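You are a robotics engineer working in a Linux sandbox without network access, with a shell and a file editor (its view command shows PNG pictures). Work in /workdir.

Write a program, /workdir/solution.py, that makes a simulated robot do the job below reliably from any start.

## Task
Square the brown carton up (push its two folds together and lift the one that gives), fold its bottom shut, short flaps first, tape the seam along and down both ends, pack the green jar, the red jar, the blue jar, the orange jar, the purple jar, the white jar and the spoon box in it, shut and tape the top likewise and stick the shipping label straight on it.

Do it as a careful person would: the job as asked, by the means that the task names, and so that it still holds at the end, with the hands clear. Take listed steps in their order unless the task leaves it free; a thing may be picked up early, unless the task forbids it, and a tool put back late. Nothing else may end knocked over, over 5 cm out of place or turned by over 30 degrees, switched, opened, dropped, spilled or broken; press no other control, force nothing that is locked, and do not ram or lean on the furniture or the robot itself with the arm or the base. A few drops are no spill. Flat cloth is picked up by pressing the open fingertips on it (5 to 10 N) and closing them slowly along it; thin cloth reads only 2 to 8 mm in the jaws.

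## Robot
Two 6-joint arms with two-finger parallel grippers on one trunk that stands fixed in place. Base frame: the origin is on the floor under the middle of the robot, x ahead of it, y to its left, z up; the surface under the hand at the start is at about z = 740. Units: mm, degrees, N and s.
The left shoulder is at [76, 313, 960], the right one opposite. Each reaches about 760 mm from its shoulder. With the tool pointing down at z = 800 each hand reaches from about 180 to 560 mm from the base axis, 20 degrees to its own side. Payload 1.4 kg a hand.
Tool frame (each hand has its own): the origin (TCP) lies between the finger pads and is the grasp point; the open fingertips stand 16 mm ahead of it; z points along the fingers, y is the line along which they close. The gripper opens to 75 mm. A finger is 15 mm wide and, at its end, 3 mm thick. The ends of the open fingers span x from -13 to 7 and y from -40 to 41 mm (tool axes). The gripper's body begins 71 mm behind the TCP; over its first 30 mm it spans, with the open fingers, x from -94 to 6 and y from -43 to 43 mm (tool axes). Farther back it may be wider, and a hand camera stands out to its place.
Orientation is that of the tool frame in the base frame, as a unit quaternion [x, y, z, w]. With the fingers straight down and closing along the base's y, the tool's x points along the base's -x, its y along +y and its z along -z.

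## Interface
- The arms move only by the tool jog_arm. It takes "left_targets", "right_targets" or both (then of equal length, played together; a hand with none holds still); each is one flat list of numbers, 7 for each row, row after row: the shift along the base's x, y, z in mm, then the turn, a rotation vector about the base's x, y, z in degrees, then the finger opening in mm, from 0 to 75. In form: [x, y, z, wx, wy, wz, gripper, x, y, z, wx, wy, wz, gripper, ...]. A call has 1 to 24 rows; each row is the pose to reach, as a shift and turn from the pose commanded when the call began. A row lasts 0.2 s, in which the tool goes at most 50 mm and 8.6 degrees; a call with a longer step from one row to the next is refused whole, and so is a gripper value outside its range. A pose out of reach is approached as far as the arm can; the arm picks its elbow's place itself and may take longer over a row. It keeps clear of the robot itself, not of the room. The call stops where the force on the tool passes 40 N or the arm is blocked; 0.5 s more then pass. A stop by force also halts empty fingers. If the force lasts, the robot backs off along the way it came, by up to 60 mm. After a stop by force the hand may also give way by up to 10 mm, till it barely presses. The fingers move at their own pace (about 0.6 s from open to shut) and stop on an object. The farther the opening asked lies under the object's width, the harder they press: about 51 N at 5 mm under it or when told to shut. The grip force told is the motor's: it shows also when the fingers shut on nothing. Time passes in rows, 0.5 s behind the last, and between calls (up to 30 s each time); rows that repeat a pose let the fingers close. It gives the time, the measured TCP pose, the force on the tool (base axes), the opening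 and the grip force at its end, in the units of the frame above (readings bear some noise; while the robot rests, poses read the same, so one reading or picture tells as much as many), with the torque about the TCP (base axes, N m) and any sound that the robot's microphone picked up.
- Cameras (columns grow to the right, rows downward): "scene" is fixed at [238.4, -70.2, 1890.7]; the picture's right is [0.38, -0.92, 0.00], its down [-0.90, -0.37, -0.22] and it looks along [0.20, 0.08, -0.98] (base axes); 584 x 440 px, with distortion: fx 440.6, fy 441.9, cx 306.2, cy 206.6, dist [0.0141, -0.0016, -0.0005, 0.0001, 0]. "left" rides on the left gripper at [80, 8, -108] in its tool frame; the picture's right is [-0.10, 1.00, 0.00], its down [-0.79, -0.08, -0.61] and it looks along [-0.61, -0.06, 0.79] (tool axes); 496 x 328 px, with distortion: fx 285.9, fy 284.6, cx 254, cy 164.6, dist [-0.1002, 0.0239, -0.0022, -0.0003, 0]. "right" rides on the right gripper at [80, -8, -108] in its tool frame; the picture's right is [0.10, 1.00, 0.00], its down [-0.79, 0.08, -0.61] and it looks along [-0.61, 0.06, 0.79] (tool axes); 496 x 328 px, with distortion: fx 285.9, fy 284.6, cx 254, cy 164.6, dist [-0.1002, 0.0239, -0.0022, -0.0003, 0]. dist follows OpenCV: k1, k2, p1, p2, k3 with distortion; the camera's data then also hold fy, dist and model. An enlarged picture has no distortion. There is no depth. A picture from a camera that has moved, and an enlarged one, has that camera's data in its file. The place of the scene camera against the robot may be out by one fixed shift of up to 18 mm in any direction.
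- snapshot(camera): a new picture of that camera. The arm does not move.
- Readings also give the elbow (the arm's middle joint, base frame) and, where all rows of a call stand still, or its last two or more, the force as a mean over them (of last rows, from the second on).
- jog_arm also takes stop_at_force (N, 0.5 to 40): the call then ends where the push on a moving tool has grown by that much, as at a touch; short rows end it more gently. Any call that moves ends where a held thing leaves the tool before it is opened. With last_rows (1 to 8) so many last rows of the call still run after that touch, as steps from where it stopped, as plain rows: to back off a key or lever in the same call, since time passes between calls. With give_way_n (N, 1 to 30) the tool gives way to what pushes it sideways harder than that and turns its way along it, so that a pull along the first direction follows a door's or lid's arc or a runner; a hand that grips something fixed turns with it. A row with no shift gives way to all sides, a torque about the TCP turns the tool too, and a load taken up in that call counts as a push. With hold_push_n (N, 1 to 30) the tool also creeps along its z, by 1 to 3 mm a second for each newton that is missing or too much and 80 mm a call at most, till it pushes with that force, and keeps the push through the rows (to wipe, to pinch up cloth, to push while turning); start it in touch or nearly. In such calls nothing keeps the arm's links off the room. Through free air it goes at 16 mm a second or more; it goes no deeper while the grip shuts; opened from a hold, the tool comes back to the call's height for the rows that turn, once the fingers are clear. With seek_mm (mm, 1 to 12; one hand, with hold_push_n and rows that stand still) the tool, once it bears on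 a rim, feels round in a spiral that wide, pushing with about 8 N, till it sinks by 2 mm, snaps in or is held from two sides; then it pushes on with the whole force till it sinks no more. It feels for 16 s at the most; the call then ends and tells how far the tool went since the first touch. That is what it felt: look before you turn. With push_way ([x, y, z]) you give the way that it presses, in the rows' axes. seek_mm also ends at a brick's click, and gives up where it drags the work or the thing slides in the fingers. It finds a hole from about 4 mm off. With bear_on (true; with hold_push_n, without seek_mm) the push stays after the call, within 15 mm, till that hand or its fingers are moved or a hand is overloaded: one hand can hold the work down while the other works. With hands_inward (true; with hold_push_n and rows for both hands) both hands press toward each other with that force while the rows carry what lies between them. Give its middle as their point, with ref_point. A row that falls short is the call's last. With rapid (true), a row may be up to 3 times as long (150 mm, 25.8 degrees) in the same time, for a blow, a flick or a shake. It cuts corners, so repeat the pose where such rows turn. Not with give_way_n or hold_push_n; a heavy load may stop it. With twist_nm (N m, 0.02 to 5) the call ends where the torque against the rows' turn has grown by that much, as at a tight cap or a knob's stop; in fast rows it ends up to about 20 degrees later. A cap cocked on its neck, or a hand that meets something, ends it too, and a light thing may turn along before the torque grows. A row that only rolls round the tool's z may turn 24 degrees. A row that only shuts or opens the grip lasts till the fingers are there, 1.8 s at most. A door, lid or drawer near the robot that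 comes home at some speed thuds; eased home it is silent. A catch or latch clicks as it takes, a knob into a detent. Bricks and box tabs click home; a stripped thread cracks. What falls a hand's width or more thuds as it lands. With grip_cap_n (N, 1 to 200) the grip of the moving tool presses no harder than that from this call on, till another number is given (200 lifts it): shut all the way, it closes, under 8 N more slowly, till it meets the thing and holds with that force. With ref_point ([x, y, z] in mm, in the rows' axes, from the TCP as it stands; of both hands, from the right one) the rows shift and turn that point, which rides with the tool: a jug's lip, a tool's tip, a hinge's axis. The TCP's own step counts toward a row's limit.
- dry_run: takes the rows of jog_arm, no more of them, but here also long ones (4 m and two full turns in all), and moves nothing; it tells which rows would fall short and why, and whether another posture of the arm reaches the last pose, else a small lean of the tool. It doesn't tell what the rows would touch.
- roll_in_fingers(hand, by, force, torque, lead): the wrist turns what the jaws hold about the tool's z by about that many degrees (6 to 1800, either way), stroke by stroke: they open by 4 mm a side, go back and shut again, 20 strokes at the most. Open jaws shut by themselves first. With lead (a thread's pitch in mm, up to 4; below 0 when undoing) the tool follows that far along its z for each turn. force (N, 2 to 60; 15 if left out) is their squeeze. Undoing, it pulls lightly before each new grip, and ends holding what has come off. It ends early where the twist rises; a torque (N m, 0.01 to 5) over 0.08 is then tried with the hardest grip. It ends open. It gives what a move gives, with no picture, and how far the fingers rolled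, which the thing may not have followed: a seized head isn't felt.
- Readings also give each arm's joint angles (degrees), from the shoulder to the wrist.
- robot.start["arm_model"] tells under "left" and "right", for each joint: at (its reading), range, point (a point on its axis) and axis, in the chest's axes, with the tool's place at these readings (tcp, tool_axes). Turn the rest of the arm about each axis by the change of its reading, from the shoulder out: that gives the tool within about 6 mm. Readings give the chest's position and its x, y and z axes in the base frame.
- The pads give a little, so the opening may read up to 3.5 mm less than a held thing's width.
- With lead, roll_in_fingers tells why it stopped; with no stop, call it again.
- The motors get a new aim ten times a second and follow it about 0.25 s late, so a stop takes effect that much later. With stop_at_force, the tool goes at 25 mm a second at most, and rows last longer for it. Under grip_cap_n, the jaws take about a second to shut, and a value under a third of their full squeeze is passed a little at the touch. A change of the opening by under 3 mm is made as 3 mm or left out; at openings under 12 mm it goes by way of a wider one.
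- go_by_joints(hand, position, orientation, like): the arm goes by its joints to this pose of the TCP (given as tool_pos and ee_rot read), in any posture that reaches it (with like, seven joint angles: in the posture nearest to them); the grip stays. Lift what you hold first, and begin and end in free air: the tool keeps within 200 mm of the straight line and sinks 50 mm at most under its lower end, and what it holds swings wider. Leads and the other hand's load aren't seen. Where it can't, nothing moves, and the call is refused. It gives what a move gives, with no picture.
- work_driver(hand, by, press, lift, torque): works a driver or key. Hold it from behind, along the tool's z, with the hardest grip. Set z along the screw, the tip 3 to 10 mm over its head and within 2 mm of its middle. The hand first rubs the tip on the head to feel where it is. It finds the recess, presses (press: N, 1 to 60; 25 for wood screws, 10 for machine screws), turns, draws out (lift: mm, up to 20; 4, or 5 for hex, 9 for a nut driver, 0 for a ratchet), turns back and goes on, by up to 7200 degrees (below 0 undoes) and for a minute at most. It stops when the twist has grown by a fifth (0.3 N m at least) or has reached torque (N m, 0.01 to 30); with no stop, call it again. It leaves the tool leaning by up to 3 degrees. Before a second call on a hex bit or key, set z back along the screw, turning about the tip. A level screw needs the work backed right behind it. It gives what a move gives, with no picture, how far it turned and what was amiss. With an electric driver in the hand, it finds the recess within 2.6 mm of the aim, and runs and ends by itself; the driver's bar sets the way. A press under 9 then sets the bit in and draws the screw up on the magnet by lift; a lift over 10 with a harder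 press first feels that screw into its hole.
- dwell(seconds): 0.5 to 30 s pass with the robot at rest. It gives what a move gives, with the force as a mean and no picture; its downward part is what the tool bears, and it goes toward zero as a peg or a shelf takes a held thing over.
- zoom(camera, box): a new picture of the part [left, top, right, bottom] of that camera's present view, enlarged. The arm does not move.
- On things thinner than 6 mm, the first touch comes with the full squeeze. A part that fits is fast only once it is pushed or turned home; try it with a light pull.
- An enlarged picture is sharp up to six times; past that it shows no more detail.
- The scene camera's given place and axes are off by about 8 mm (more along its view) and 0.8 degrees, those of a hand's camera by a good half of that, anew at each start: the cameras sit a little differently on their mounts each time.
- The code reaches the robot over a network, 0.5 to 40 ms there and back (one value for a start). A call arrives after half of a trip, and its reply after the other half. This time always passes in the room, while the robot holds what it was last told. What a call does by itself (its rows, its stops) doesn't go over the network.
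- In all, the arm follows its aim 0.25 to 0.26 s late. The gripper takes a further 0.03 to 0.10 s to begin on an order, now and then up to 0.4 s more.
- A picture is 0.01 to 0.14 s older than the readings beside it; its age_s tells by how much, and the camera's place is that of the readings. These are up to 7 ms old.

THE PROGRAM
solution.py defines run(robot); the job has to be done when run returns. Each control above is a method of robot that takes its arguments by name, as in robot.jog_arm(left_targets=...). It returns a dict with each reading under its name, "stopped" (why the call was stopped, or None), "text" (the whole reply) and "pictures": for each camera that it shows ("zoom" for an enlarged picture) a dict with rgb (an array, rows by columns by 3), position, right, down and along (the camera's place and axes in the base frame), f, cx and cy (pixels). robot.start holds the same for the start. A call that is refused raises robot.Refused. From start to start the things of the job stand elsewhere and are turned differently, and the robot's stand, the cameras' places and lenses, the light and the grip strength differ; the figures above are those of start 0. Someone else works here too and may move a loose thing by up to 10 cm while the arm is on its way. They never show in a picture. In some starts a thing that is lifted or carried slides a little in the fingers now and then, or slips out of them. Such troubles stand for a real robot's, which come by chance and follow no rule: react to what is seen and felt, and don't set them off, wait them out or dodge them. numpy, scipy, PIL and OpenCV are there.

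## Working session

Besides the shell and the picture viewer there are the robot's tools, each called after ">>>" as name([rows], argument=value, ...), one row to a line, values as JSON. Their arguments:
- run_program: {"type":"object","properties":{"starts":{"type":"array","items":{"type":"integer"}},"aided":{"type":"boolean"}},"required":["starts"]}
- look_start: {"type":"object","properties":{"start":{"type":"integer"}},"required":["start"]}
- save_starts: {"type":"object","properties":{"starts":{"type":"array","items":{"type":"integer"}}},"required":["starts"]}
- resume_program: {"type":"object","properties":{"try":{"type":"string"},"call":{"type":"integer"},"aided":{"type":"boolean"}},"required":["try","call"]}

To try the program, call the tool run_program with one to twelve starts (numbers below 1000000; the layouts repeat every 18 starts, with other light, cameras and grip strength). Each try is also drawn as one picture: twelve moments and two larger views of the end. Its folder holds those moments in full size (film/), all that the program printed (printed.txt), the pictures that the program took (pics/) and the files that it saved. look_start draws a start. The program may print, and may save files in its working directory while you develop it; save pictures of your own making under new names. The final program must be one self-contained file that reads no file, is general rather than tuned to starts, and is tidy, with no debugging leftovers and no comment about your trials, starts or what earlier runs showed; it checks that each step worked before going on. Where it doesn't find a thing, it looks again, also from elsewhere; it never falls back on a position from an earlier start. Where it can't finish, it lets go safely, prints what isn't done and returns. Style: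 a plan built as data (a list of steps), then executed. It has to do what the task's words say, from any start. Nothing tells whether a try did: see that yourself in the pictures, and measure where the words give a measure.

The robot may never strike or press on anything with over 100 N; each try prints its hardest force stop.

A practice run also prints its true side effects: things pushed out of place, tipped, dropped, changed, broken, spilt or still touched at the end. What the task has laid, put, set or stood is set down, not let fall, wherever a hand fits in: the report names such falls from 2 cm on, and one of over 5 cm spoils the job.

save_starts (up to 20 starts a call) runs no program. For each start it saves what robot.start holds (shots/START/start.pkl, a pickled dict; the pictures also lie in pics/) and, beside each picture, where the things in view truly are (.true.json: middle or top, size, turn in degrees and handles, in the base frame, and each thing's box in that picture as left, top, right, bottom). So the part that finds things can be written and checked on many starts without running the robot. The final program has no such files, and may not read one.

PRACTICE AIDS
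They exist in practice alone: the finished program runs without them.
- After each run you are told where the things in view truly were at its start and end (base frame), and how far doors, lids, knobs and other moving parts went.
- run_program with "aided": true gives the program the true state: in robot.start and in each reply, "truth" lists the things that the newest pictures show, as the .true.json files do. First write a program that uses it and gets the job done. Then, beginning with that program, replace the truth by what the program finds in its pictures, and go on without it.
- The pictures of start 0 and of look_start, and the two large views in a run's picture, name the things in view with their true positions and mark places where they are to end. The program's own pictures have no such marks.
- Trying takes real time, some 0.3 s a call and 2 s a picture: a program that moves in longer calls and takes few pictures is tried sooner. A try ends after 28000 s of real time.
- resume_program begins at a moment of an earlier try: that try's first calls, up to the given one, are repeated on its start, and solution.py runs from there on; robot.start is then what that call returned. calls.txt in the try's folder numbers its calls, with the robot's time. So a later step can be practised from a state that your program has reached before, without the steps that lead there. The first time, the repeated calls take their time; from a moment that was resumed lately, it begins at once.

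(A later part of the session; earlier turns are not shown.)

```bash
cd /workdir; cat src/c_motion.py
```

```text
# ---------------------------------------------------------------------------------------------
# Moving the arms. Aims are true poses; the errors of the readings and the give of the soft
# joints under a load or a wanted push are made up for in the commands.
# ---------------------------------------------------------------------------------------------

Aim = namedtuple('Aim', 'pose opening force', defaults=(None, (0, 0, 0)))
Option = namedtuple('Option', 'merit number way opening')
Load = namedtuple('Load', 'name way opening grasp width weight middle balls')
NO_LOAD = Load(None, None, 0, np.eye(4), 0, 0, 0 * Z, np.zeros((0, 4)))
GUN, FEEDER, LABEL = 'tape gun', 'label feeder', 'label'
ROWS_PER_CALL, ROW_SHIFT, ROW_TURN = 24, 48, 8.3
GOOD, FAIR = 1.6, 1.0
HOME = vec(-10, -5, 95, 70, 90, 0)
TRUNK = [block(np.eye(4), (-200, -490, 780), (156, 490, 856)), drum(shift(-80, 0, 850), 68, 1000)]
MOUNTS = [drum(shift(base - 110 * Z), 56, 162) for base in BASE.values()]


JOINTS, CAMERA, FOOT = slice(0, 6), slice(6, 12), slice(12, 18)
USUAL_ERRORS = np.r_[np.zeros(16), -0.7, 0]


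def foot_error(hand, errors):
    return shift(BASE[hand]) @ twist(errors[..., FOOT]) @ shift(-BASE[hand])


def true_pose(hand, joints, errors):
    """Where the tool is at these readings, given the errors of the joints, the camera and the arm's foot."""
    return foot_error(hand, errors) @ forward(hand, joints + errors[..., JOINTS] + flex(hand, joints))


class Arm:
    """One arm: what it reads, what it was told, and how its readings err."""

    def __init__(self, hand, reply):
        self.hand, self.errors, self.load, self.contact = hand, USUAL_ERRORS, NO_LOAD, TIP * Z
        self.read(reply)
        self.opening, self.mount = 75, inv(self.reading) @ camera_pose(reply['pictures'][hand])
        self.sight = HandView(self, reply['pictures'][hand])
        self.accept()
        self.stopped = False

    def read(self, reply):
        self.joints = np.delete(np.array(reply[self.hand + '_joint angles'], float), 2)
        self.reading = shift(reply[self.hand + '_tool_pos'])
        self.reading[:3, :3] = Rotation.from_quat(reply[self.hand + '_ee_rot']).as_matrix()
        self.width = reply[self.hand + '_width']

    def accept(self):
        """After a stop the robot takes the measured pose as the commanded one."""
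        self.command, self.aim, self.force, self.stopped = self.reading, self.pose, np.zeros(3), True

    @property
    def pose(self):
        rounding = place(self.reading) - place(forward(self.hand, self.joints))
        return shift(rounding) @ true_pose(self.hand, self.joints, self.errors)

    def joints_for(self, pose):
        return inverse(self.hand, inv(foot_error(self.hand, self.errors)) @ pose) - self.errors[JOINTS]

    def pose_for(self, joints):
        return foot_error(self.hand, self.errors) @ forward(self.hand, joints + self.errors[JOINTS])

    def lead(self, joints, force):
        """How far the command must lead the joints to bear the load and push with this force."""
        frames = link_frames(self.hand, joints)
        tool = frames[5] @ shift(WRIST_TO_TCP)
        torque = (joint_torques(self.hand, frames, at(tool, self.contact), force)
                  + joint_torques(self.hand, frames, at(tool @ inv(self.load.grasp), self.load.middle), self.load.weight * Z))
        return np.degrees(torque / STIFFNESS)

    def command_for(self, pose, force):
        joints = self.joints_for(pose)
        joints = joints - flex(self.hand, joints)
        joints = joints + self.lead(joints, force)
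        if (joints < JOINT_LOW).any() or (joints > JOINT_HIGH).any():
            raise Trouble(f'the {self.hand} arm cannot reach')
        return forward(self.hand, joints)

    def push(self):
        """The force that the contact point exerts, from how far the joints trail the command."""
        idle = self.lead(self.joints, np.zeros(3))
        trail = inverse(self.hand, self.command) - self.joints - idle
        return np.linalg.lstsq((self.lead(self.joints, np.eye(3)) - idle).T, trail, rcond=None)[0]

    def trunk_room(self, joints):
        """The room from the trunk as the robot itself reckons it, by its readings."""
        return gap(arm_balls(self.hand, forward(self.hand, joints), 75)[..., 3:, :], TRUNK + MOUNTS) - 14

    def balls(self, pose=None, opening=None):
        pose = self.aim if pose is None else pose
        own = arm_balls(self.hand, pose, self.opening if opening is None else opening)
        return np.concatenate([own, carried(pose @ inv(self.load.grasp), self.load.balls)], -2)


class Cell:
    """The robot in its room."""

    def __init__(self, robot):
        self.robot = robot
        self.arms = {hand: Arm(hand, robot.start) for hand in HANDS}
        self.things = {'table': [block(np.eye(4), (-300, -1500, 600), (1500, 1500, TABLE))], 'robot': TRUNK}
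        self.flat, self.sleeve, self.opened, self.squeezes = None, None, FLAT_ANGLE, 0
        self.box, self.or_else, self.upper, self.lower, self.bottom_up = None, [], UPRIGHT, UPRIGHT, False
        self.poses, self.packed, self.handled, self.taped, self.sounds = {}, [], set(), set(), ''
        self.gun_home = self.board = self.table = self.scene = self.survey = None
        self.scene_error, self.views = np.eye(4), []

    def call(self, control, **arguments):
        reply = getattr(self.robot, control)(**arguments)
        self.sounds += ' '.join(re.findall('heard.*', reply['text']))
        if 'left_joint angles' in reply:
            for arm in self.arms.values():
                arm.read(reply)
        return reply

    def set_box(self, pose=None, upper=None):
        """Notes where the box is and how its flaps stand; a box that is turned over swaps its two ends."""
        self.box = self.box if pose is None else pose
        self.upper = self.upper if upper is None else tuple(upper)
        if self.box[2, 2] < -0.5:
            self.box, self.upper, self.lower = self.box @ rot(X, 180), self.lower, self.upper
            self.bottom_up = not self.bottom_up
        self.things['carton'] = box_solids(self.box, self.upper, self.lower)

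    def set_sleeve(self, base, angle):
        self.sleeve, self.opened, self.things['carton'] = base, angle, sleeve_solids(base, angle)

    def set_thing(self, name, pose):
        solids = gun_solids(pose) if name == GUN else feeder_solids(pose) if name == FEEDER else item_solids(name, pose)
        self.poses[name], self.things[name] = pose, solids

    def points(self, name):
        return np.vstack([corners(solid) for solid in self.things[name]])

    def inside_table(self, points):
        """How far points lie inside the part of the table that is known: from its edge to the farthest things."""
        return np.minimum(points[..., :2] - self.table[0], self.table[1] - points[..., :2]).min(-1)

    def supposed(self, without=(), box=None, upper=None):
        """A copy to plan with: without some things, or with the box or its flaps set otherwise."""
        cell = copy.copy(self)
        cell.things = {name: solids for name, solids in self.things.items() if name not in without}
        cell.poses, cell.or_else = dict(self.poses), []
        if box is not None or upper is not None:
            cell.set_box(box, upper)
        return cell

    def solids(self, *without):
        return [solid for name, parts in self.things.items() if name not in without for solid in parts]

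    def move(self, speed=30, hold=0, stop_at_force=None, **ways):
        """Takes each named hand through its aims, in step with the other, at `speed` mm a row.

        Tells whether a touch ended the move; any other stop is trouble.
        """
        ways = {hand: [way] if isinstance(way, Aim) else list(way) for hand, way in ways.items()}
        now = {hand: Aim(self.arms[hand].aim, self.arms[hand].opening, self.arms[hand].force)
               for hand in ways}
        rows = []
        for aims in zip(*ways.values()):
            goal = {hand: Aim(now[hand].pose if aim.pose is None else aim.pose,
                              now[hand].opening if aim.opening is None else aim.opening,
                              np.asarray(aim.force, float)) for hand, aim in zip(ways, aims)}
            count = max(max(norm(place(goal[hand].pose) - place(now[hand].pose)) / speed,
                            norm(turn_between(now[hand].pose, goal[hand].pose)) / min(7.5, speed / 3),
                            norm(goal[hand].force - now[hand].force) / 4, 1) for hand in ways)
            for share in np.linspace(0, 1, int(count + 0.99) + 1)[1:]:
                rows.append({hand: Aim(blend(now[hand].pose, goal[hand].pose, share), goal[hand].opening,
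                                       now[hand].force + share * (goal[hand].force - now[hand].force))
                             for hand in ways})
            now = goal
        return self.play(rows + rows[-1:] * hold, stop_at_force)

    def play(self, rows, stop_at_force=None):
        """Sends rows of aims to the robot, adding rows wherever a step would be too long."""
        hands = list(rows[0])
        commands, last = [], {hand: self.arms[hand].command for hand in hands}
        for row in rows:
            goal = {hand: self.arms[hand].command_for(aim.pose, aim.force) for hand, aim in row.items()}
            count = max(max(norm(place(goal[hand]) - place(last[hand])) / ROW_SHIFT,
                            norm(turn_between(last[hand], goal[hand])) / ROW_TURN) for hand in hands)
            commands += [(row, {hand: blend(last[hand], goal[hand], share) for hand in hands})
                         for share in np.linspace(0, 1, int(count) + 2)[1:]]
            last = goal
        options = {'stop_at_force': stop_at_force} if stop_at_force else {}
        for first in range(0, len(commands), ROWS_PER_CALL):
            part = commands[first:first + ROWS_PER_CALL]
            for hand in hands:
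                start = self.arms[hand].command
                options[hand + '_targets'] = [
                    float(number) for row, poses in part for number in
                    (*place(poses[hand] - start), *turn_between(start, poses[hand]), row[hand].opening)]
            reply = self.call('jog_arm', **options)
            row, poses = part[-1]
            for hand in hands:
                arm = self.arms[hand]
                (arm.aim, arm.opening, arm.force), arm.command = row[hand], poses[hand]
            if reply['stopped'] or re.search('commanded pose is now|out of reach', reply['text']):
                for hand in hands:
                    self.arms[hand].accept()
                if stop_at_force and 'limit' not in str(reply['stopped']):
                    return True
                raise Trouble(reply['stopped'] or 'an arm fell short of its aim')
        return False

    def felt(self, hand):
        """The mean force that a resting hand exerts on its surroundings, less what it carries."""
        reply = self.call('dwell', seconds=0.6)
        return -np.array(reply[hand + '_mean force']) - self.arms[hand].load.weight * Z

    def press(self, hand, direction, force, most=20):
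        """Creeps on in this direction until the hand presses with the force; tells how far it went."""
        arm, gone = self.arms[hand], 0
        while gone < most and (missing := force - self.felt(hand) @ direction) > 0:
            step = np.clip(missing / 3, 0.7, 2)
            gone += step
            self.move(**{hand: Aim(shift(step * direction) @ arm.aim, None, arm.force)})
        return gone

    def catch_up(self, hand, direction):
        """Where the contact point has been held back from its aim, goes on in this direction till it is there."""
        arm = self.arms[hand]
        goal = at(arm.aim, arm.contact)
        for _ in range(3):
            behind = (goal - at(arm.pose, arm.contact)) @ direction
            print('behind', round(behind, 1), end=' ')  #dbg
            if behind < 6:
                break
            self.move(speed=8, hold=1, **{hand: Aim(shift(min(behind, 10) * direction) @ arm.aim, None, arm.force)})

    def grip(self, hand, opening):
        arm = self.arms[hand]
        self.move(hold=3, **{hand: Aim(None, opening, arm.force)})
        return arm.width

    def room(self, hand, poses, opening, without=(), touched=(), pushed=()):
        """Joint room (degrees) and free room (mm) of ways (n, k, 4, 4) for one hand.

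        Things named in `without` are left out. The fingertips may reach the solids in `touched`,
        the whole fingers those in `pushed`.
        """
        arm = self.arms[hand]
        joints = arm.joints_for(poses)
        joint = joint_room(joints).min(-1)
        free, opening = np.full(len(poses), -99.0), np.broadcast_to(opening, poses.shape[:2])
        solids, near = self.solids('table', *without), [*touched, *self.things['table']]
        for part in portions(np.flatnonzero(joint > 3), 400 // poses.shape[1]):
            tools = poses[part]
            body = body_balls(hand, inverse(hand, tools))
            free[part] = np.min([gap(body, [*solids, *near, *pushed]), arm.trunk_room(joints[part]),
                                 gap(carried(tools, finger_balls(opening[part])), solids),
                                 3 * gap(carried(tools, finger_balls(opening[part], 6)), near)], 0).min(-1)
        return joint, free

    def options(self, hand, poses, opening, cost=0, **scene):
        """The feasible ones of several ways (n, k, 4, 4) for one hand, the best first."""
        merits = merit(*self.room(hand, poses, opening, **scene)) - np.ravel(cost)
        opening = np.broadcast_to(opening, poses.shape[:2])
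        return [Option(merits[n], n, poses[n], opening[n]) for n in np.argsort(-merits) if np.isfinite(merits[n])]

    def pair(self, left=None, right=None):
        """The best options for two hands that keep apart, and their merit; a hand with none stands still."""
        options = {hand: given[:40] if given is not None else
                   [Option(2.3, 0, self.arms[hand].aim[None], self.arms[hand].opening)]
                   for hand, given in zip(HANDS, (left, right))}
        balls = {hand: [arm_balls(hand, option.way, option.opening) for option in options[hand]] for hand in HANDS}
        sums = sorted(((weakest(a.merit, b.merit), i, j) for i, a in enumerate(options['left'])
                       for j, b in enumerate(options['right'])), reverse=True)
        record, picks = -np.inf, None
        for total, i, j in sums[:600]:
            if total <= record:
                break
            apart = arms_apart(balls['left'][i], balls['right'][j]).min()
            if apart > 6 and (score := total - max(0, 0.7 - apart / 35)) > record:
                record, picks = score, {'left': options['left'][i], 'right': options['right'][j]}
        return record, picks

    def choose(self, hand, poses, opening, cost=0, **scene):
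        """The best of several ways for one hand, with the other standing still."""
        return best(self.pair(**{hand: self.options(hand, poses, opening, cost, **scene)}))[hand]

    def travel(self, hand, pose, opening=None, without=()):
        """Takes a hand to a pose by a way that keeps clear of everything known, slowly where that is near."""
        arm = self.arms[hand]
        opening = arm.opening if opening is None else opening
        solids, other = self.solids(*without), self.arms[OTHER[hand]].balls()

        def clearance(joints):
            balls = arm.balls(arm.pose_for(joints), max(opening, arm.opening))
            return np.min([gap(balls, solids), arms_apart(balls, other) - 5, arm.trunk_room(joints)], 0)

        ends = np.array([arm.aim, pose])
        raised = shift(0, 0, vec(0, 50, 110, 190))[:, None] @ ends
        backed = ends @ shift(0, 0, vec(-40, -100))[:, None]
        plain = np.vstack([arm.joints_for(np.concatenate([raised, backed]).reshape(-1, 4, 4)), HOME])
        for wanted, count in ((30, 25), (15, 25), (5, 25), (5, 150)):
            corners = find_way(scatter(plain, count), clearance, wanted)
            if corners is not None:
                break
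        expect(corners is not None, f'no free way for the {hand} arm')
        rows = []
        for a, b in zip(corners, corners[1:]):
            joints = np.linspace(a, b, 30)
            poses, pace = arm.pose_for(joints), np.clip(0.8 * clearance(joints), 9, 25 if arm.load.weight else 40)
            spans = np.maximum(norm(np.diff(place(poses), axis=0)) / pace[1:],
                               norm(turn_between(poses[:-1], poses[1:])) / np.minimum(pace[1:] / 3, 7.5))
            times = np.r_[0, np.cumsum(spans + 1e-6)]
            shares = np.interp(np.linspace(0, times[-1], int(times[-1]) + 2)[1:], times, np.linspace(0, 1, 30))
            poses = arm.pose_for(a + (b - a) * np.r_[shares, 1][:, None])
            rows += [{hand: Aim(step, opening, np.zeros(3))} for step in poses]
        self.play(rows)

    def go_home(self, *hands):
        for hand in hands:
            self.travel(hand, self.arms[hand].pose_for(HOME))
            if self.arms[hand].stopped:
                self.renew_command(hand)

    def renew_command(self, hand):
        """Gives the command as a whole pose: rows only tell changes, and a stop leaves it in doubt."""
        arm = self.arms[hand]
        before = place(arm.reading - arm.command), turn_between(arm.command, arm.reading)  #dbg
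        self.call('go_by_joints', hand=hand, position=place(arm.command).tolist(),
                  orientation=Rotation.from_matrix(arm.command[:3, :3]).as_quat().tolist(),
                  like=np.insert(arm.joints, 2, 0).tolist())
        print('renewed', hand, *before, place(arm.reading - arm.command), turn_between(arm.command, arm.reading))  #dbg
        arm.stopped = False


def scatter(nodes, count):
    """These joint-space nodes, with more of them round the first two and between those and the home posture."""
    middles = np.array([nodes[0], nodes[1], *[(nodes[0] + nodes[1] + HOME) / 3] * 3, (nodes[0] + nodes[1]) / 2])
    spread = np.random.default_rng(0).normal(0, vec(10, 10, 25, 25, 25, 15)[:, None], (count, 6, 6))
    return np.vstack([nodes, *(middles + spread)])


def find_way(nodes, clearance, wanted):
    """The shortest chain of joint-space nodes from node 0 to node 1 that has enough room.

    Near the two ends, which may lie close to things, the room only has to grow steadily.
    """
    weights, ends = vec(1, 1, 1, 0.5, 0.5, 0.3), nodes[:2]
    at_ends, checked = clearance(ends) - 3, set()

    def roomy(joints):
        from_ends = norm((joints[:, None] - ends) * weights)
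        return clearance(joints) >= np.minimum(wanted, (at_ends + from_ends * wanted / 12).min(-1))

    nodes = np.vstack([ends, nodes[2:][(joint_room(nodes[2:]) > 4) & roomy(nodes[2:])]])
    lengths = norm((nodes[:, None] - nodes) * weights)
    costs = 10 + lengths + lengths ** 2 * len(nodes) / 50000
    for _ in range(100 + len(nodes)):
        total, before = sparse.csgraph.dijkstra(costs, indices=1, return_predecessors=True)
        if not np.isfinite(total[0]):
            return None
        chain = [0]
        while chain[-1] != 1:
            chain.append(before[chain[-1]])
        edges = set(zip(chain, chain[1:])) - checked
        blocked = [(a, b) for a, b in edges if not roomy(np.linspace(nodes[a], nodes[b], 5 + int(lengths[a, b] / 1.5))).all()]
        if not blocked:
            return nodes[chain]
        checked |= edges
        for a, b in blocked:
            costs[a, b] = costs[b, a] = np.inf
    return None


def merit(joint, free):
    """How good a way with this joint room and free room is; about 2 where both are ample."""
    score = np.interp(joint, (3, 6, 12), (-0.5, 0.5, 1)) + np.minimum(free / 15, 1)
    score = score + (np.minimum(joint, 30) + np.minimum(free, 40)) / 300
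    return np.where((joint > 3) & (free > 0), score, -np.inf)


def varied(spots, costs):
    """Gives poses with their costs, the cheapest first, but turning away from those already given."""
    order = costs.copy()
    for _ in spots:
        number = np.argmin(order)
        yield spots[number], costs[number]
        apart = norm(place(spots - spots[number])) + 3 * norm(turn_between(spots, spots[number]))
        order += np.where(apart < 1, np.inf, 0.4 * np.exp(-(apart / 45) ** 2))


def weakest(*merits):
    """The merit of several ways that are all needed."""
    return (min(merits) + sum(merits) / len(merits)) / 2


def top(scored):
    """The (merit, plan) pair with the highest merit."""
    return max(scored, key=lambda entry: entry[0], default=(-np.inf, None))


def best(*scored):
    score, plan = top(scored)
    expect(np.isfinite(score), 'there is no room for the hands')
    return plan
```

```bash
cd /workdir; cat src/g_find.py; cat dev/final.py
```

```text
# ---------------------------------------------------------------------------------------------
# Finding things: their outlines are laid over the patches of their colour
# ---------------------------------------------------------------------------------------------

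TINTS = {'card': (0.18, 0.25), 'slate': (-0.08, -0.11, -0.23), 'yellow': (0.14, 0.86, -0.08),
         'green': (-0.55, 0.53, -0.18), 'red': (1.0, 0.05, -0.2), 'blue': (-0.47, -0.48, -0.165),
         'orange': (0.57, 0.7, -0.135), 'purple': (0.36, -0.63, -0.15)}


def likeness(tints, colour):
    """From 1 where a tint is of this colour to -1 where it is of another."""
    if colour == 'white':
        return np.clip(np.minimum(2 - norm(tints[..., :2]) / 0.07, 2 + tints[..., 2] / 0.04), -1, 1)
    wanted, least = np.float32(TINTS[colour]), 0.68 if colour == 'card' else 0.5
    tints = tints[..., :len(wanted)]
    strength = tints @ wanted / (wanted @ wanted)
    aside = norm(tints - strength[..., None] * wanted) / norm(wanted)
    return np.clip(4 * np.min([strength - least, 2.3 - strength, 0.5 * strength + 0.1 - aside], 0), -1, 1)


class Outline:
    """Lays the outline of a thing over views.

    Its shape maps numbers to solids, and to others that hide them; `firmness` holds each number toward 0.
    """

    def __init__(self, views, colour, shape, masks, firmness=0):
        self.views, self.shape, self.firmness = views, shape, firmness
        self.likeness = [likeness(view.tints(), colour) * view.clear * (1 - grown(view.covered(map(corners, masks)), 3))
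                         for view in views]

    def sums(self, numbers):
        """For each row of numbers, the sum of the likeness within the outline."""
        solids, hiding = self.shape(*np.transpose(numbers))
        hulls = [np.broadcast_to(points, (len(numbers), *points.shape[-2:])) for points in map(corners, solids + hiding)]
        totals = np.zeros(len(numbers))
        for view, image in zip(self.views, self.likeness):
            canvas = np.zeros(image.shape, 'uint8')
            for row, parts in enumerate(zip(*map(view.project, hulls))):
                for number, pixels in enumerate(parts):
                    paint(canvas, pixels, int(number < len(solids)))
                left, top, width, height = cv2.boundingRect(canvas)
                window = np.s_[top:top + height, left:left + width]
                totals[row] += np.einsum('ij,ij', image[window], canvas[window])
                canvas[window] = 0
        return totals

    def worth(self, numbers):
        return self.sums(numbers) - np.minimum(self.firmness * numbers ** 2, 150).sum(-1)

    def fit(self, starts, steps, halvings=7):
        """The numbers of the most worth, searched from the best of the `starts` in ever finer steps."""
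        numbers, steps = starts[self.worth(starts).argmax()], np.diag(steps)[np.flatnonzero(steps)]
        for scale in 0.5 ** np.arange(halvings):
            for _ in range(10):
                here, *around = self.worth(numbers + scale * np.vstack([0 * numbers, steps, -steps]))
                more, less = np.split(np.array(around), 2)
                if max(around) <= here:
                    break
                moves = np.where(more > less, 1, -1) * (np.maximum(more, less) > here)
                moves = np.array([moves, moves * (np.maximum(more, less) == max(around))])
                tries = numbers + scale * moves @ steps
                numbers = tries[self.worth(tries).argmax()]
        return numbers

    def agreement(self, numbers):
        """The share of the outline along which the colour does end."""
        steps = []
        for view, likeness in zip(self.views, self.likeness):
            shown, hiding = (view.covered(map(corners, solids)) for solids in self.shape(*numbers))
            inside, seen = shown & ~hiding, np.float32(likeness != 0)
            (near, near_weight), (far, far_weight) = (
                [cv2.blur(image * side, (11, 11))[grown(inside, 1) > inside] for image in (likeness, seen)]
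                for side in (inside, 1 - inside))
            both = np.minimum(near_weight, far_weight) > 0.3
            steps += list(near[both] / near_weight[both] - far[both] / far_weight[both])
        return (np.array(steps) > 0.45).sum() / (len(steps) + 10)


class Wireframe(Outline):
    """Also lays the rims of a thing's thin panels over the edges in the views."""

    SPAN = np.linspace(-0.88, 0.88, 8)
    RIMS = np.array([vec(SPAN, 0, 1), vec(1, 0, SPAN), vec(-1, 0, SPAN), vec(SPAN, 0, -1)])

    def __init__(self, plainness, views, *more):
        super().__init__(views, *more)
        self.plainness, self.edges = np.array(plainness)[..., None], [view.edges() for view in views]

    def rims(self, numbers):
        """For each row of numbers and each panel: the length of its rims that is borne out, and that is in sight."""
        panels, _ = self.shape(*np.transpose(numbers))
        poses = np.stack(np.broadcast_arrays(*(panel.pose for panel in panels)), 1)
        halves, back = np.array([panel.half for panel in panels])[:, None], np.linalg.inv(poses)
        lines = at(poses[:, :, None, None], self.RIMS * halves[:, None])
        local = np.float32(lines.reshape(len(poses), 1, -1, 3) @ np.swapaxes(back[..., :3, :3], -1, -2)
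                           + place(back)[:, :, None])
        borne = in_sight = 0
        for view, edges in zip(self.views, self.edges):
            eye = np.float32(at(back, place(view.pose)))[:, :, None]
            behind = -local[..., 1] * np.sign(eye[..., 1])
            crossing = local + (eye - local) * (behind / (np.abs(behind) + np.abs(eye[..., 1])))[..., None]
            hidden = ((behind > 2.5) & (np.abs(crossing) < halves)[..., ::2].all(-1)).any(1)
            support, lengths = view.trace(edges, lines)
            lengths = lengths * self.plainness * ~hidden.reshape(lengths.shape)
            borne, in_sight = borne + (support * lengths).sum((-1, -2)), in_sight + lengths.sum((-1, -2))
        return borne, in_sight

    def sums(self, numbers):
        borne, in_sight = self.rims(numbers)
        return (borne - in_sight / 4).sum(-1) + super().sums(numbers) / 12


def moved(pose, x, y, yaw):
    """A pose shifted over the table and turned about the upright through its origin."""
    return shift(place(pose) + vec(x, y, 0)) @ rot(Z, yaw) @ shift(-place(pose)) @ pose


def around(reach, step, yaws=(0,), more=0):
    """Starts for a search: shifts up to this far, turns, and `more` numbers that begin at 0."""
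    shifts = np.arange(-(reach // step), reach // step + 1) * step
    return np.pad(np.hstack(choices(x=shifts, y=shifts, yaw=yaws)), ((0, 0), (0, more)))


LID_RADIUS = 22


def lid_maps(views, grid, step):
    """For a level grid: how round an edge runs about each point at a lid's radius, and the tint within."""
    span = np.arange(-(26 // step), 26 // step + 1) * step
    offsets = span + 1j * span[:, None]
    ring = np.exp(-((np.abs(offsets) - LID_RADIUS) / max(1, step)) ** 2 + 2j * np.angle(offsets))
    ring, disc = ring / np.abs(ring).sum(), np.float32(np.abs(offsets) < 15)
    rounds, tints, weights = 0, 0, 1e-6
    for view in views:
        image, seen = view.sample(view.tints() * np.float32([1, 1, 4]), grid), view.sample(view.clear, grid) > 0.99
        down, right = np.gradient(image, step, axis=(0, 1))
        edges = ((right + 1j * down) ** 2).sum(-1)
        edges = seen * edges / (np.abs(edges) + 0.02 ** 2)
        weight = cv2.filter2D(np.float32(seen), -1, np.abs(ring)) ** 4 * unit(place(view.pose) - grid)[..., 2] ** 4
        rounds = rounds + weight * (cv2.filter2D(edges.real, -1, ring.real) + cv2.filter2D(edges.imag, -1, ring.imag))
        tints = tints + weight[..., None] * cv2.filter2D(image, -1, disc / disc.sum()) * vec(1, 1, 0.25)
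        weights = weights + weight
    return rounds / np.maximum(weights, 0.2), tints / weights[..., None]


Found = namedtuple('Found', 'pose sure more agreement', defaults=((), 0))


def in_front(cell, name):
    """The solids that may hide a part of this thing."""
    return cell.solids('table', 'board', 'clutter', 'unknown', name)


def outline_search(cell, name, colour, shape, yaws, angles=()):
    """A search for a thing near a pose. Its shape may take angles too, which are near the given ones."""
    def search(views, near, reach=110):
        outline = Outline(views, colour,
                          lambda x, y, yaw, *more: shape(moved(near, x, y, yaw), *map(np.add, more, angles)),
                          in_front(cell, name), np.array([0, 0, 0] + [0.15] * len(angles)))
        numbers = outline.fit(around(reach, 22, yaws, len(angles)), [12, 12, 6] + [8] * len(angles))
        agreement = outline.agreement(numbers)
        print(f'<{name} {agreement:.2f}>', end='')  #dbg
        return Found(moved(near, *numbers[:3]), agreement > 0.66, numbers[3:] + angles, agreement)
    return search


def lid_scores(cell, name, rounds, tints, grid):
    """How much each point of the grid looks like the middle of this jar's lid."""
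    return np.minimum(rounds, rounds * likeness(tints, name.split()[0])) * (cell.inside_table(grid) > -30)


def item_search(cell, name):
    if name == SPOON_BOX:
        return outline_search(cell, name, 'yellow', lambda pose: (item_solids(name, pose), []), range(-90, 90, 30))

    def search(views, near, reach=125):
        grid = plane_grid(shift(place(near) + JAR_HEIGHT * Z), reach + 30, reach + 30, 1)
        scores = lid_scores(cell, name, *lid_maps(views, grid, 1), grid) * (norm(grid - grid.mean((0, 1))) < reach + 4)
        return Found(shift(grid.reshape(-1, 3)[scores.argmax()] - JAR_HEIGHT * Z), scores.max() > 0.62)
    return search


def locate(cell, name, search, guess, hands, distance):
    """Looks for a thing where it should be, again from other sides, and then round about."""
    guesses = [moved(guess, x, y, 0) for x, y in ((0, 0), (0, 0), (130, 0), (0, -130), (-130, 0), (0, 130))]
    earlier = []
    for _ in range(8):
        near, views = guesses.pop(0), []
        for hand in hands:
            views.append(look(cell, hand, at(near @ inv(guess), cell.points(name)), distance, name, unlike=views + earlier))
            if hands.count(hand) == 1 or len(views) == len(hands):
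                cell.go_home(hand)
        found, earlier, cell.views = search(views, near), views, views
        if found.sure and norm(place(found.pose) - place(near)) < distance / 5:
            return found
        guesses = [found.pose] * bool(found.sure) + guesses or [guess]
    raise Trouble(f'the {name} is not to be seen')


def sleeve_search(cell, angle):
    return outline_search(cell, 'carton', 'card', lambda base, opened: (sleeve_solids(base, opened if angle > 10 else angle), []),
                          (-24, -12, 0, 12, 24), [angle])


def find_sleeve(cell):
    """Finds the lying sleeve, and how far it stands open."""
    def search(views, near):
        if cell.opened > FLAT_ANGLE:
            found = box_search(cell.supposed(box=near @ LYING))(views, near @ LYING)
            if found.sure and abs(found.more[0]) < 9:
                return Found(found.pose @ inv(LYING), True, [90])
        return max((sleeve_search(cell, angle)(views, near) for angle in angles), key=lambda found: found.agreement)

    angles = (FLAT_ANGLE, 35, 60, 90) if cell.opened > FLAT_ANGLE else (FLAT_ANGLE,)
    cell.scene = overview(cell)
    found = locate(cell, 'carton', search, cell.sleeve, HANDS, 400)
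    cell.set_sleeve(found.pose, found.more[0])
    follow_goods(cell)


def box_search(cell):
    """A search for the box near a pose, by its colour and its edges. It may be a little out of square."""
    def shape(near, x, y, yaw, skew, *bends):
        box = moved(near, x, y, yaw) @ (np.eye(4) + sin(skew)[..., None, None] * np.outer((1, 0, 0, 0), (0, 1, 0, 0)))
        inside = Solid(box @ rot(X, 90), vec(LONG, SHORT_WALL, SHORT) / 2)
        return [*box_solids(box, [*map(np.add, bends, cell.upper)], cell.lower), inside], []

    def search(views, near, reach=110):
        parts = views, 'card', partial(shape, near), in_front(cell, 'carton')
        frame = Wireframe(plainness, *parts, vec(0, 0, 0, 1, *[0.04] * 4))
        numbers = Outline(*parts).fit(around(reach, 22, (-24, -12, 0, 12, 24), 5), [12, 12, 6, 0, 0, 0, 0, 0], 2)
        numbers = frame.fit(numbers + around(8, 4, (-2, 0, 2), 5), [3, 3, 2, 2, 0, 0, 0, 0], 2)
        for _ in range(2):
            for side in range(4 * free):
                tries = np.tile(numbers, (38, 1))
                tries[1:, 4 + side] = np.arange(-80, 101, 5) - cell.upper[side]
                numbers = frame.fit(tries, [0], 0)
            numbers = frame.fit(numbers[None], [4, 4, 2, 2] + [4 * free] * 4, 4)
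        borne, in_sight = frame.rims(numbers[None])
        support = borne.sum() / (in_sight.sum() + 200)
        print(f'<box {support:.2f} skew {numbers[3]:.0f}>', end='')  #dbg
        return Found(moved(near, *numbers[:3]), support > 0.38, numbers[3:] + (0, *cell.upper), frame.worth(numbers[None])[0])

    free, loose_flap, shut_flap = cell.upper != SHUT, (1, 1, 1, 0.5), (0, 0.5, 0.5, 0.5)
    plainness = ([loose_flap if free else shut_flap] * 4 + [(0, 0.5, 0.5, 0)] * 4
                 + [loose_flap if cell.lower != SHUT else shut_flap] * 4 + [(0, 0, 0, 0)])
    return search


def find_box(cell):
    """Finds the box and the angles of its upper flaps.

    It is also looked for in the states `or_else`, in case it did not follow the hands.
    """
    def search(views, near):
        finds = [(box_search(state)(views, shift(place(near - state.box) * (X + Y)) @ state.box), state)
                 for state in (cell, *cell.or_else)]
        found, state = max(finds, key=lambda find: find[0].agreement * (1.11 if find[1] is cell else 1))
        return found._replace(more=(found.more[1:], state))

    cell.scene = overview(cell)
    found = locate(cell, 'carton', search, cell.box, HANDS, 400)
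    seen, state = found.more
    print('seen', I(seen), end='')  #dbg
    cell.lower, cell.bottom_up, cell.or_else = state.lower, state.bottom_up, []
    cell.set_box(found.pose, np.where(np.abs(seen - state.upper) > 7, seen, state.upper))
    follow_goods(cell)


def gun_search(cell):
    def red_parts(gun):
        return [block(gun, (-58, -9.5, -13), (70, 9.5, 13)), drum(gun @ shift(128.7, 27.5, 24.5), 36, 1)], []
    return outline_search(cell, GUN, 'red', red_parts, range(-30, 31, 15))


def find_gun(cell):
    cell.set_thing(GUN, locate(cell, GUN, gun_search(cell), cell.poses[GUN], ['right'] * 2, 320).pose)
    if GUN not in cell.handled:
        cell.gun_home = cell.poses[GUN]


def label_search(cell):
    def feeder_round_label(label):
        return [block(label, (-24, -57, -LABEL_LEVEL), (84, 57, -1))], [label_solid(label)]
    return outline_search(cell, FEEDER, 'slate', feeder_round_label, range(-30, 31, 15))


def find_label(cell):
    cell.set_thing(FEEDER, locate(cell, FEEDER, label_search(cell), cell.poses[FEEDER], ['right'] * 2, 250).pose)


def find_item(cell, name):
    cell.set_thing(name, locate(cell, name, item_search(cell, name), cell.poses[name], ['left'], 260).pose)


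def loose(cell):
    """The goods that stand on the table, the nearest to the work first."""
    return sorted(set(ITEMS) & set(cell.things), key=lambda name: norm(place(cell.poses[name]) - WORK))


def follow_goods(cell):
    """Follows up those goods that the last view from above shows at a new place."""
    for name in loose(cell):
        found = item_search(cell, name)([cell.scene], cell.poses[name])
        if found.sure and norm(place(found.pose - cell.poses[name])) > 18:
            print('watch', name, I(place(found.pose - cell.poses[name])))  #dbg
            cell.set_thing(name, found.pose)
            find_item(cell, name)


def colour_share(cell, colour, frame, half_x, half_y):
    """The largest share of a level patch that one of the last views shows in this colour."""
    grid = plane_grid(frame, half_x, half_y, 3)
    return max((view.sample(likeness(view.tints(), colour) * view.clear, grid) > 0.3).mean()
               for view in (cell.scene, *cell.views))


def expect_unmoved(cell):
    """The last look before touching the carton: no card may show where there was none before."""
    before, now = cell.scene, overview(cell)
    was_card = ndimage.binary_fill_holes(grown(np.uint8(likeness(before.tints(), 'card') > -0.3), 2))
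    now.hide(map(corners, in_front(cell, 'carton')), 4)
    near = grown(now.covered([cell.points('carton')]), 45) * now.clear * before.clear
    strayed = ndimage.binary_opening((likeness(now.tints(), 'card') * near > 0.3) & ~was_card)
    print('strayed', strayed.sum(), end=' ')  #dbg
    expect(strayed.sum() < 60, 'the carton has been moved')


"""src -> solution.py without the debugging lines"""
import glob,re,py_compile
parts=[''.join(l for l in open(f) if not l.rstrip().endswith('#dbg')).strip('\n') for f in sorted(glob.glob('/workdir/src/[a-y]*.py'))]
open('/workdir/solution.py','w').write('\n\n\n'.join(parts)+'\n'); py_compile.compile('/workdir/solution.py',doraise=True)
```

```bash
cd /workdir; ls runs | tail -30; grep -c "held carried" runs/06[234]*/out.txt; grep -H "left the tool" runs/06[2-7]*/out.txt | cut -c1-220
```

```text
062_start12
062_start14
062_start15
062_start16
062_start17
062_start4
062_start6
063_start19
063_start21
063_start22
063_start27
063_start28
063_start29
063_start30
063_start31
063_start32
063_start33
064_start20
064_start23
064_start24
064_start25
064_start26
064_start34
064_start35
064_start36
064_start39
064_start51
065_start20
066_start20
067_start34
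runs/062_start1/out.txt:13
runs/062_start12/out.txt:2
runs/062_start14/out.txt:2
runs/062_start15/out.txt:3
runs/062_start16/out.txt:2
runs/062_start17/out.txt:11
runs/062_start4/out.txt:4
runs/062_start6/out.txt:0
runs/063_start19/out.txt:13
runs/063_start21/out.txt:1
runs/063_start22/out.txt:2
runs/063_start27/out.txt:13
runs/063_start28/out.txt:0
runs/063_start29/out.txt:4
runs/063_start30/out.txt:16
runs/063_start31/out.txt:4
runs/063_start32/out.txt:4
runs/063_start33/out.txt:1
runs/064_start20/out.txt:11
runs/064_start23/out.txt:12
runs/064_start24/out.txt:12
runs/064_start25/out.txt:15
runs/064_start26/out.txt:10
runs/064_start34/out.txt:2
runs/064_start35/out.txt:15
runs/064_start36/out.txt:5
runs/064_start39/out.txt:2
runs/064_start51/out.txt:3
runs/064_start20/out.txt:[758] ['stopped in row 8 (left hand): the held thing left the tool; the commanded pose is now the measured one']
runs/064_start20/out.txt:pack the purple jar: stopped in row 8 (left hand): the held thing left the tool; the commanded pose is now the measured one
runs/064_start23/out.txt:[602] ['stopped in row 8 (left hand): the held thing left the tool; the commanded pose is now the measured one']
runs/064_start23/out.txt:pack the red jar: stopped in row 8 (left hand): the held thing left the tool; the commanded pose is now the measured one
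runs/064_start23/out.txt:[705] ['stopped in row 8 (left hand): the held thing left the tool; the commanded pose is now the measured one']
runs/064_start23/out.txt:pack the orange jar: stopped in row 8 (left hand): the held thing left the tool; the commanded pose is now the measured one
runs/064_start51/out.txt:[243] ['stopped in row 8 (right hand): the held thing left the tool; the commanded pose is now the measured one']
runs/064_start51/out.txt:square the carton up: stopped in row 8 (right hand): the held thing left the tool; the commanded pose is now the measured one
runs/064_start51/out.txt:[671] ['stopped in row 9 (left hand): the held thing left the tool; the commanded pose is now the measured one']
runs/064_start51/out.txt:pack the green jar: stopped in row 9 (left hand): the held thing left the tool; the commanded pose is now the measured one
runs/064_start51/out.txt:[673] ['stopped in row 1 (left hand): the held thing left the tool; the commanded pose is now the measured one']
runs/064_start51/out.txt:pack the green jar: stopped in row 1 (left hand): the held thing left the tool; the commanded pose is now the measured one
```

```bash
cd /workdir; cat dev/aid.py; cat dev/x18.py; cat dev/b.sh dev/f.sh
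```

```text
# ---- development aids (never in the final program)
import pickle, time, sys, resource
np.set_printoptions(precision=1, suppress=True, linewidth=170)
def I(v): return '['+' '.join(f'{x:.0f}' for x in np.ravel(v))+']'
class Dev(Cell):
    def __init__(s,robot,cal=None):
        IN_SIM.append(1); Cell.__init__(s,robot); s.log=[]; s.n=0; s.truth={}; s.x={}; s.see(robot.start)
        if 'scene' in robot.start.get('pictures',{}): s.scene_cam={k:v for k,v in robot.start['pictures']['scene'].items() if k!='rgb'}
    def see(s,r):
        s.t=r.get('t',getattr(s,'t',0)); s.fresh={t['name'] for t in r.get('truth',[])}
        for t in r.get('truth',[]): s.truth[t['name']]=t
    def call(s,control,**kw):
        r=Cell.call(s,control,**kw); s.n+=1; s.see(r)
        extra=[l for l in r['text'].split('\n') if l and not any(l.startswith(k) for k in('stops so','t:','left_','right_','chest','left joints','right joints'))]
        if extra and control=='jog_arm' and not('stop_at_force' in kw and len(extra)==1): print(f'[{s.n}]',[e[:150] for e in extra])
        s.log.append(dict({k:v for k,v in r.items() if k not in('pictures','text','arm_model')},n=s.n,control=control,cams={c:{k:v for k,v in p.items() if k!='rgb'} for c,p in r.get('pictures',{}).items()},
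            arms={h:dict(pose=a.pose,reading=a.reading,errors=a.errors) for h,a in s.arms.items()}))
        return r
    def mark(s,name):
        """state for resume_program"""
        st={k:v for k,v in s.__dict__.items() if k not in('robot','log','survey','views')}; st['or_else']=[]
        open(f'state_{name}.pkl','wb').write(pickle.dumps(plain(st)))
    def troubled(s):
        import traceback; print('   at',' < '.join(f'{f.name}:{f.lineno}' for f in traceback.extract_tb(sys.exc_info()[2])[::-1]),f'[{s.n}]'); s.troubles=getattr(s,'troubles',[])+[str(sys.exc_info()[1])[:60]]; s.snap('scene'); s.ang()
    def save(s): pickle.dump(s.log,open('log.pkl','wb'))
    def snap(s,c): return s.call('snapshot',camera=c)['pictures'][c]
    def zoom_at(s,p,size):
        c=s.scene_cam; d=np.asarray(p,float)-c['position']; z=d@c['along']; u=c['cx']+c['f']*(d@c['right'])/z; v=c['cy']+c['f']*(d@c['down'])/z
        w=min(size*c['f']/z/2,219); u=np.clip(u,w*1.32,584-w*1.32); v=np.clip(v,w,440-w)
        return s.call('zoom',camera='scene',box=[int(b) for b in(max(0,u-w*1.32),v-w,min(584,u+w*1.32),v+w)])
    def st(s,tag='',hs=HANDS):
        o=f'[{s.n}] {tag}'
        for h in hs:
            a=s.arms[h]; p=at(a.pose,a.contact); o+=f' |{h[0].upper()} p{I(p)} e{I(p-at(a.aim,a.contact))} F{a.push()} w{a.width:.0f}'
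        print(o)
    def ang(s,tag=''):
        print('   ',tag,' '.join(f"{''.join(w[0] for w in n.split()[2:])}={t['now']:.0f}{'' if n in s.fresh else '?'}" for n,t in sorted(s.truth.items(),key=lambda x:x[0][::-1]) if 'now' in t and 'carton' in n and n not in('brown carton back wall',) and abs(t['now'])>1.5),
              *[f"{I(t['centre'])} y{t['yaw']:.0f} t{t['tilt']}" for n,t in s.truth.items() if n=='brown carton'])
def plain(o):
    if isinstance(o,tuple) and hasattr(o,'_fields'): return {'@t':type(o).__name__,'v':[plain(x) for x in o]}
    if isinstance(o,dict): return {k:plain(v) for k,v in o.items()}
    if isinstance(o,(list,tuple)): return type(o)(plain(x) for x in o)
    if type(o).__name__ in globals() and hasattr(o,'__dict__'): return {'@o':type(o).__name__,'v':plain(o.__dict__)}
    return o
def unplain(o):
    if isinstance(o,dict):
        if o.get('@t')=='Load' and len(o['v'])<8: return NO_LOAD
        if '@t' in o: return globals()[o['@t']](*[unplain(x) for x in o['v']])
        if '@o' in o: x=object.__new__(globals()[o['@o']]); x.__dict__.update(unplain(o['v'])); return x
        return {k:unplain(v) for k,v in o.items()}
    if isinstance(o,(list,tuple)): return type(o)(unplain(x) for x in o)
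    return o
def resume(robot,run,name):
    import glob; IN_SIM.append(1)
    d=object.__new__(Dev); d.__dict__.update(unplain(pickle.load(open(glob.glob(f'/workdir/runs/{run}*/state_{name}.pkl')[0],'rb')))); d.robot=robot; d.log=[]; d.views=[]; d.__dict__.setdefault('taped',set()); d.__dict__.setdefault('squeezes',0); [a.__dict__.setdefault('stopped',False) for a in d.arms.values()]
    return d
def truth_things(d):
    for n,t in d.truth.items():
        T=on_table(*t['centre'][:2],t.get('yaw',0)) if 'centre' in t else None
        if n.endswith('jar'): d.things[n]=[drum(T,24,56)]
        if n=='spoon box': d.things[n]=[block(T,(-58,-17,0),(58,17,32))]
def true_box(d,bottom_up):
    """pose of the upright carton (z up) from the truth"""
    t=d.truth['brown carton']
    c=np.array(t['centre'],float); near=d.guess
    yaw=heading(near)+wrap(t['yaw']-heading(near),180); y=along(rot(Z,yaw),Y); s=np.sign((place(near)-c)@y)
    T=shift(c+s*76.75*y)@rot(Z,yaw); T[2,3]=TABLE+(HALF_FLAT if bottom_up else 49); return T
def true_gun(d):
    g=d.truth['red tape gun']; return on_table(*g['handles'][0][:2],g['yaw'])@shift(0,0,GUN_LEVEL)
def gun_now(d,tag=''):
    g=d.truth['red tape gun']; a=d.arms['right']; G=a.pose@inv(d.grasp)
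    print(tag,GUN,I(g['centre']),I(g['handles'][0]),g['yaw'],g['tilt'],'' if 'red tape gun' in d.fresh else 'STALE','model',I(at(G,(92.7,17.8,0))),I(place(G)))
def tape_rep(d,seam,tag,pic=230):
    R=d.arms['right']; L=d.arms['left']; p=at(inv(seam)@R.pose,R.contact); Gn=inv(seam)@R.pose@inv(TAPE_GRASP)
    if pic: d.zoom_at(at(R.pose,R.contact),pic)
    else: d.snap('scene')
    g=d.truth['red tape gun']; t=d.truth['brown carton']
    print(f'[{d.n}]',tag,'roller',I(p),'e',I(atan2(-Gn[2,0],-Gn[0,0])),'axis',I(100*Gn[:3,2]),'F',along(inv(seam),R.push()),'L',along(inv(seam),L.push()),'gun',held_error(d,'right'),'box',box_error(d),'t',t['tilt'])
def held_error(d,hand):
    a=d.arms[hand]; n={GUN:'red tape gun',LABEL:'shipping label'}.get(a.load.name,a.load.name); t=d.truth[n]; G=inv(d.gauge@a.pose@inv(a.load.grasp))
    if a.load.name==GUN: o=I(at(G,t['handles'][0]))+I(at(G,t['centre'])-(92.7,17.8,0))
    else: o=I(at(G,t['centre']))+f" t{t['tilt']}"
    return o+('' if n in d.fresh else '?')
def held_rep(d,hand,tag):
    d.tag=tag; take_view(d,hand); d.tag=''; print(f'[{d.n}] held',tag,held_error(d,hand),'w',d.arms[hand].width)
def pack_rep(d):
    F=inv(d.gauge@floor(d.box)); print('   packed',' '.join(f"{n[0]}{I(at(F,d.truth[n]['centre']))}t{d.truth[n]['tilt']}{'' if n in d.fresh else '?'}" for n in d.packed))
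def label_rep(d,tag,size=260):
    d.zoom_at(at(lid(d.box),(0,0,20)),size); t=d.truth['shipping label']; print(tag,I(at(inv(lid(d.box)),t['centre'])),round(wrap(t['yaw']-90-heading(d.box),180)),t['tilt'],t['foot_top_z'],'' if t['name'] in d.fresh else 'STALE'); d.ang()

_take_view=take_view; _overview=overview
def keep_view(cell,v):
    if not IN_SIM: return v
    o=dict(v.__dict__,n=cell.n,truth={k:cell.truth[k] for k in cell.fresh},tag=getattr(cell,'tag',''),arms={h:dict(pose=a.pose,width=a.width,load=a.load,errors=a.errors) for h,a in cell.arms.items()})
    o['clear']=cv2.imencode('.png',np.uint8(o['clear']*255))[1]; o['rgb']=cv2.imencode('.png',np.ascontiguousarray(o['rgb']))[1]
    o['cell']={k:getattr(cell,k,None) for k in('things','box','upper','lower','sleeve','opened','poses','gauge','table','packed')}
    with open('views.pkl','ab') as f: pickle.dump([plain(o)],f)
    return v
def take_view(cell,hand,pose=None): return keep_view(cell,_take_view(cell,hand,pose))
def overview(cell): return keep_view(cell,_overview(cell))
def load_views(f):
    V=[]; f=open(f,'rb'); O=[]
    while f.peek(1): O+=pickle.load(f)
    for o in O:
        v=object.__new__(HandView if 'hand' in o else View); v.__dict__.update(unplain(o)); v.clear=np.float32(cv2.imdecode(v.clear,-1)/255); v.rgb=cv2.imdecode(v.rgb,-1); V.append(v)
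        if hasattr(v,'distortion'):
            K=np.vstack([np.c_[np.diag(v.focus),v.centre],Z]); m,_=cv2.initUndistortRectifyMap(K,np.array(v.distortion,float),None,K,v.rgb.shape[1::-1],cv2.CV_32FC2)
            v.rgb=cv2.remap(v.rgb,m,None,cv2.INTER_CUBIC); v.clear=np.float32(cv2.remap(v.clear,m,None,cv2.INTER_NEAREST))
    return V
def true_flat(d):
    c=d.truth['brown carton']; return on_table(*c['centre'][:2],c['yaw']+90)@shift(0,-75,0)

import builtins
def print(*a,**k):
    """everything goes to out.txt; only say() reaches the reply"""
    if 'FAKE' in globals() or not IN_SIM: return builtins.print(*a,**k)
    with open('out.txt','a') as f: builtins.print(*a,**k,file=f)
def say(*a): builtins.print(*a)
IN_SIM=[]
def compare_truth(d):
    """perceived places against the truth, after a rigid fit (kept as d.gauge: mine -> true)"""
    T=d.truth; P={n:(place(d.poses[n]),T[n]['centre']) for n in ITEMS if n in T}
    P.update(flat=(place(d.sleeve),T['brown carton']['centre']),gun=(place(d.poses[GUN]),T['red tape gun']['handles'][0]),label=(place(d.poses[FEEDER]),T['shipping label']['centre']))
    A,B=[np.array([[*p[k][:2],0] for p in P.values()]) for k in(0,1)]
    r=least_squares(lambda x:(at(shift(*x[:2],0)@rot(Z,x[2]),A)-B)[:,:2].ravel(),np.zeros(3),loss='soft_l1'); d.gauge=shift(*r.x[:2],0)@rot(Z,r.x[2])
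    return f'gauge{r.x} '+' '.join(f'{n[:3]}{I(e)}' for n,e in zip(P,r.fun.reshape(-1,2)))+' yaw'+str(vec(wrap(heading(d.sleeve)-T['brown carton']['yaw']-90),wrap(heading(d.poses[GUN])-T['red tape gun']['yaw']),wrap(heading(d.poses[FEEDER])-T['shipping label']['yaw']-90),wrap(heading(d.poses[SPOON_BOX])-T[SPOON_BOX]['yaw'],180))+r.x[2])

def report(d,name,found,true):
    e=at(d.gauge,place(found))-true; print('   found',name,I(place(found)),I(heading(found)),'err',I(e),'' if name in d.fresh else '?')
def box_error(d):
    t=d.truth['brown carton']; B=d.gauge@d.box; c=at(inv(B),t['centre'])
    return f"err {I([c[0],abs(c[1])-76.75,c[2]])} yaw {wrap(heading(B)-t['yaw'],180):.1f}{'' if 'brown carton' in d.fresh else '?'}"
_find_box=find_box
def find_box(d,*a):
    r=_find_box(d,*a); print('   box',I(place(d.box)),I(heading(d.box)),box_error(d) if hasattr(d,'gauge') else '',end=''); d.ang(); return r
def go(d,first=0,last=99):
    t0=time.time(); k=first
    try:
        for k,step in list(enumerate(PLAN))[first:last]:
            print(f'== {k} {step.name} [call {d.n} t={d.t:.0f} real {time.time()-t0:.0f} cpu {time.process_time():.0f} mem {resource.getrusage(resource.RUSAGE_SELF).ru_maxrss//1024}]'); d.mark(str(k))
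            if not attempt(d,step): say('FAILED',k,step.name,getattr(d,'troubles',[])); return
            if k==2: print(compare_truth(d))
        d.mark(str(k+1)); say('done',getattr(d,'troubles',[]))
    except Exception:
        import traceback; print(traceback.format_exc()); say('CRASH',k,traceback.format_exc()[-200:])
    finally:
        print('memory',resource.getrusage(resource.RUSAGE_SELF).ru_maxrss//1024,'cpu',round(time.process_time()))
def run(robot): go(Dev(robot))
#!/bin/bash
# b.sh experiment.py -> solution.py from src modules + aids + experiment
cd /workdir; cat src/[a-y]*.py dev/aid.py "$@" > solution.py; python3 -m py_compile solution.py
#!/bin/bash
# f.sh RUN first last : that part of out.txt
awk -v a="== $2 " -v b="== $3 " 'index($0,a){p=1} index($0,b){p=0} p' /workdir/runs/$1/out.txt | sed 's/np.float64//g; s/<spoon box 0...>//g; s/bbf=90.\? lbf=9[01].\? rbf=9[01].\? fbf=90.\? //' | grep -v "heard: rip\|^   at " | cut -c1-${W:-170}
```

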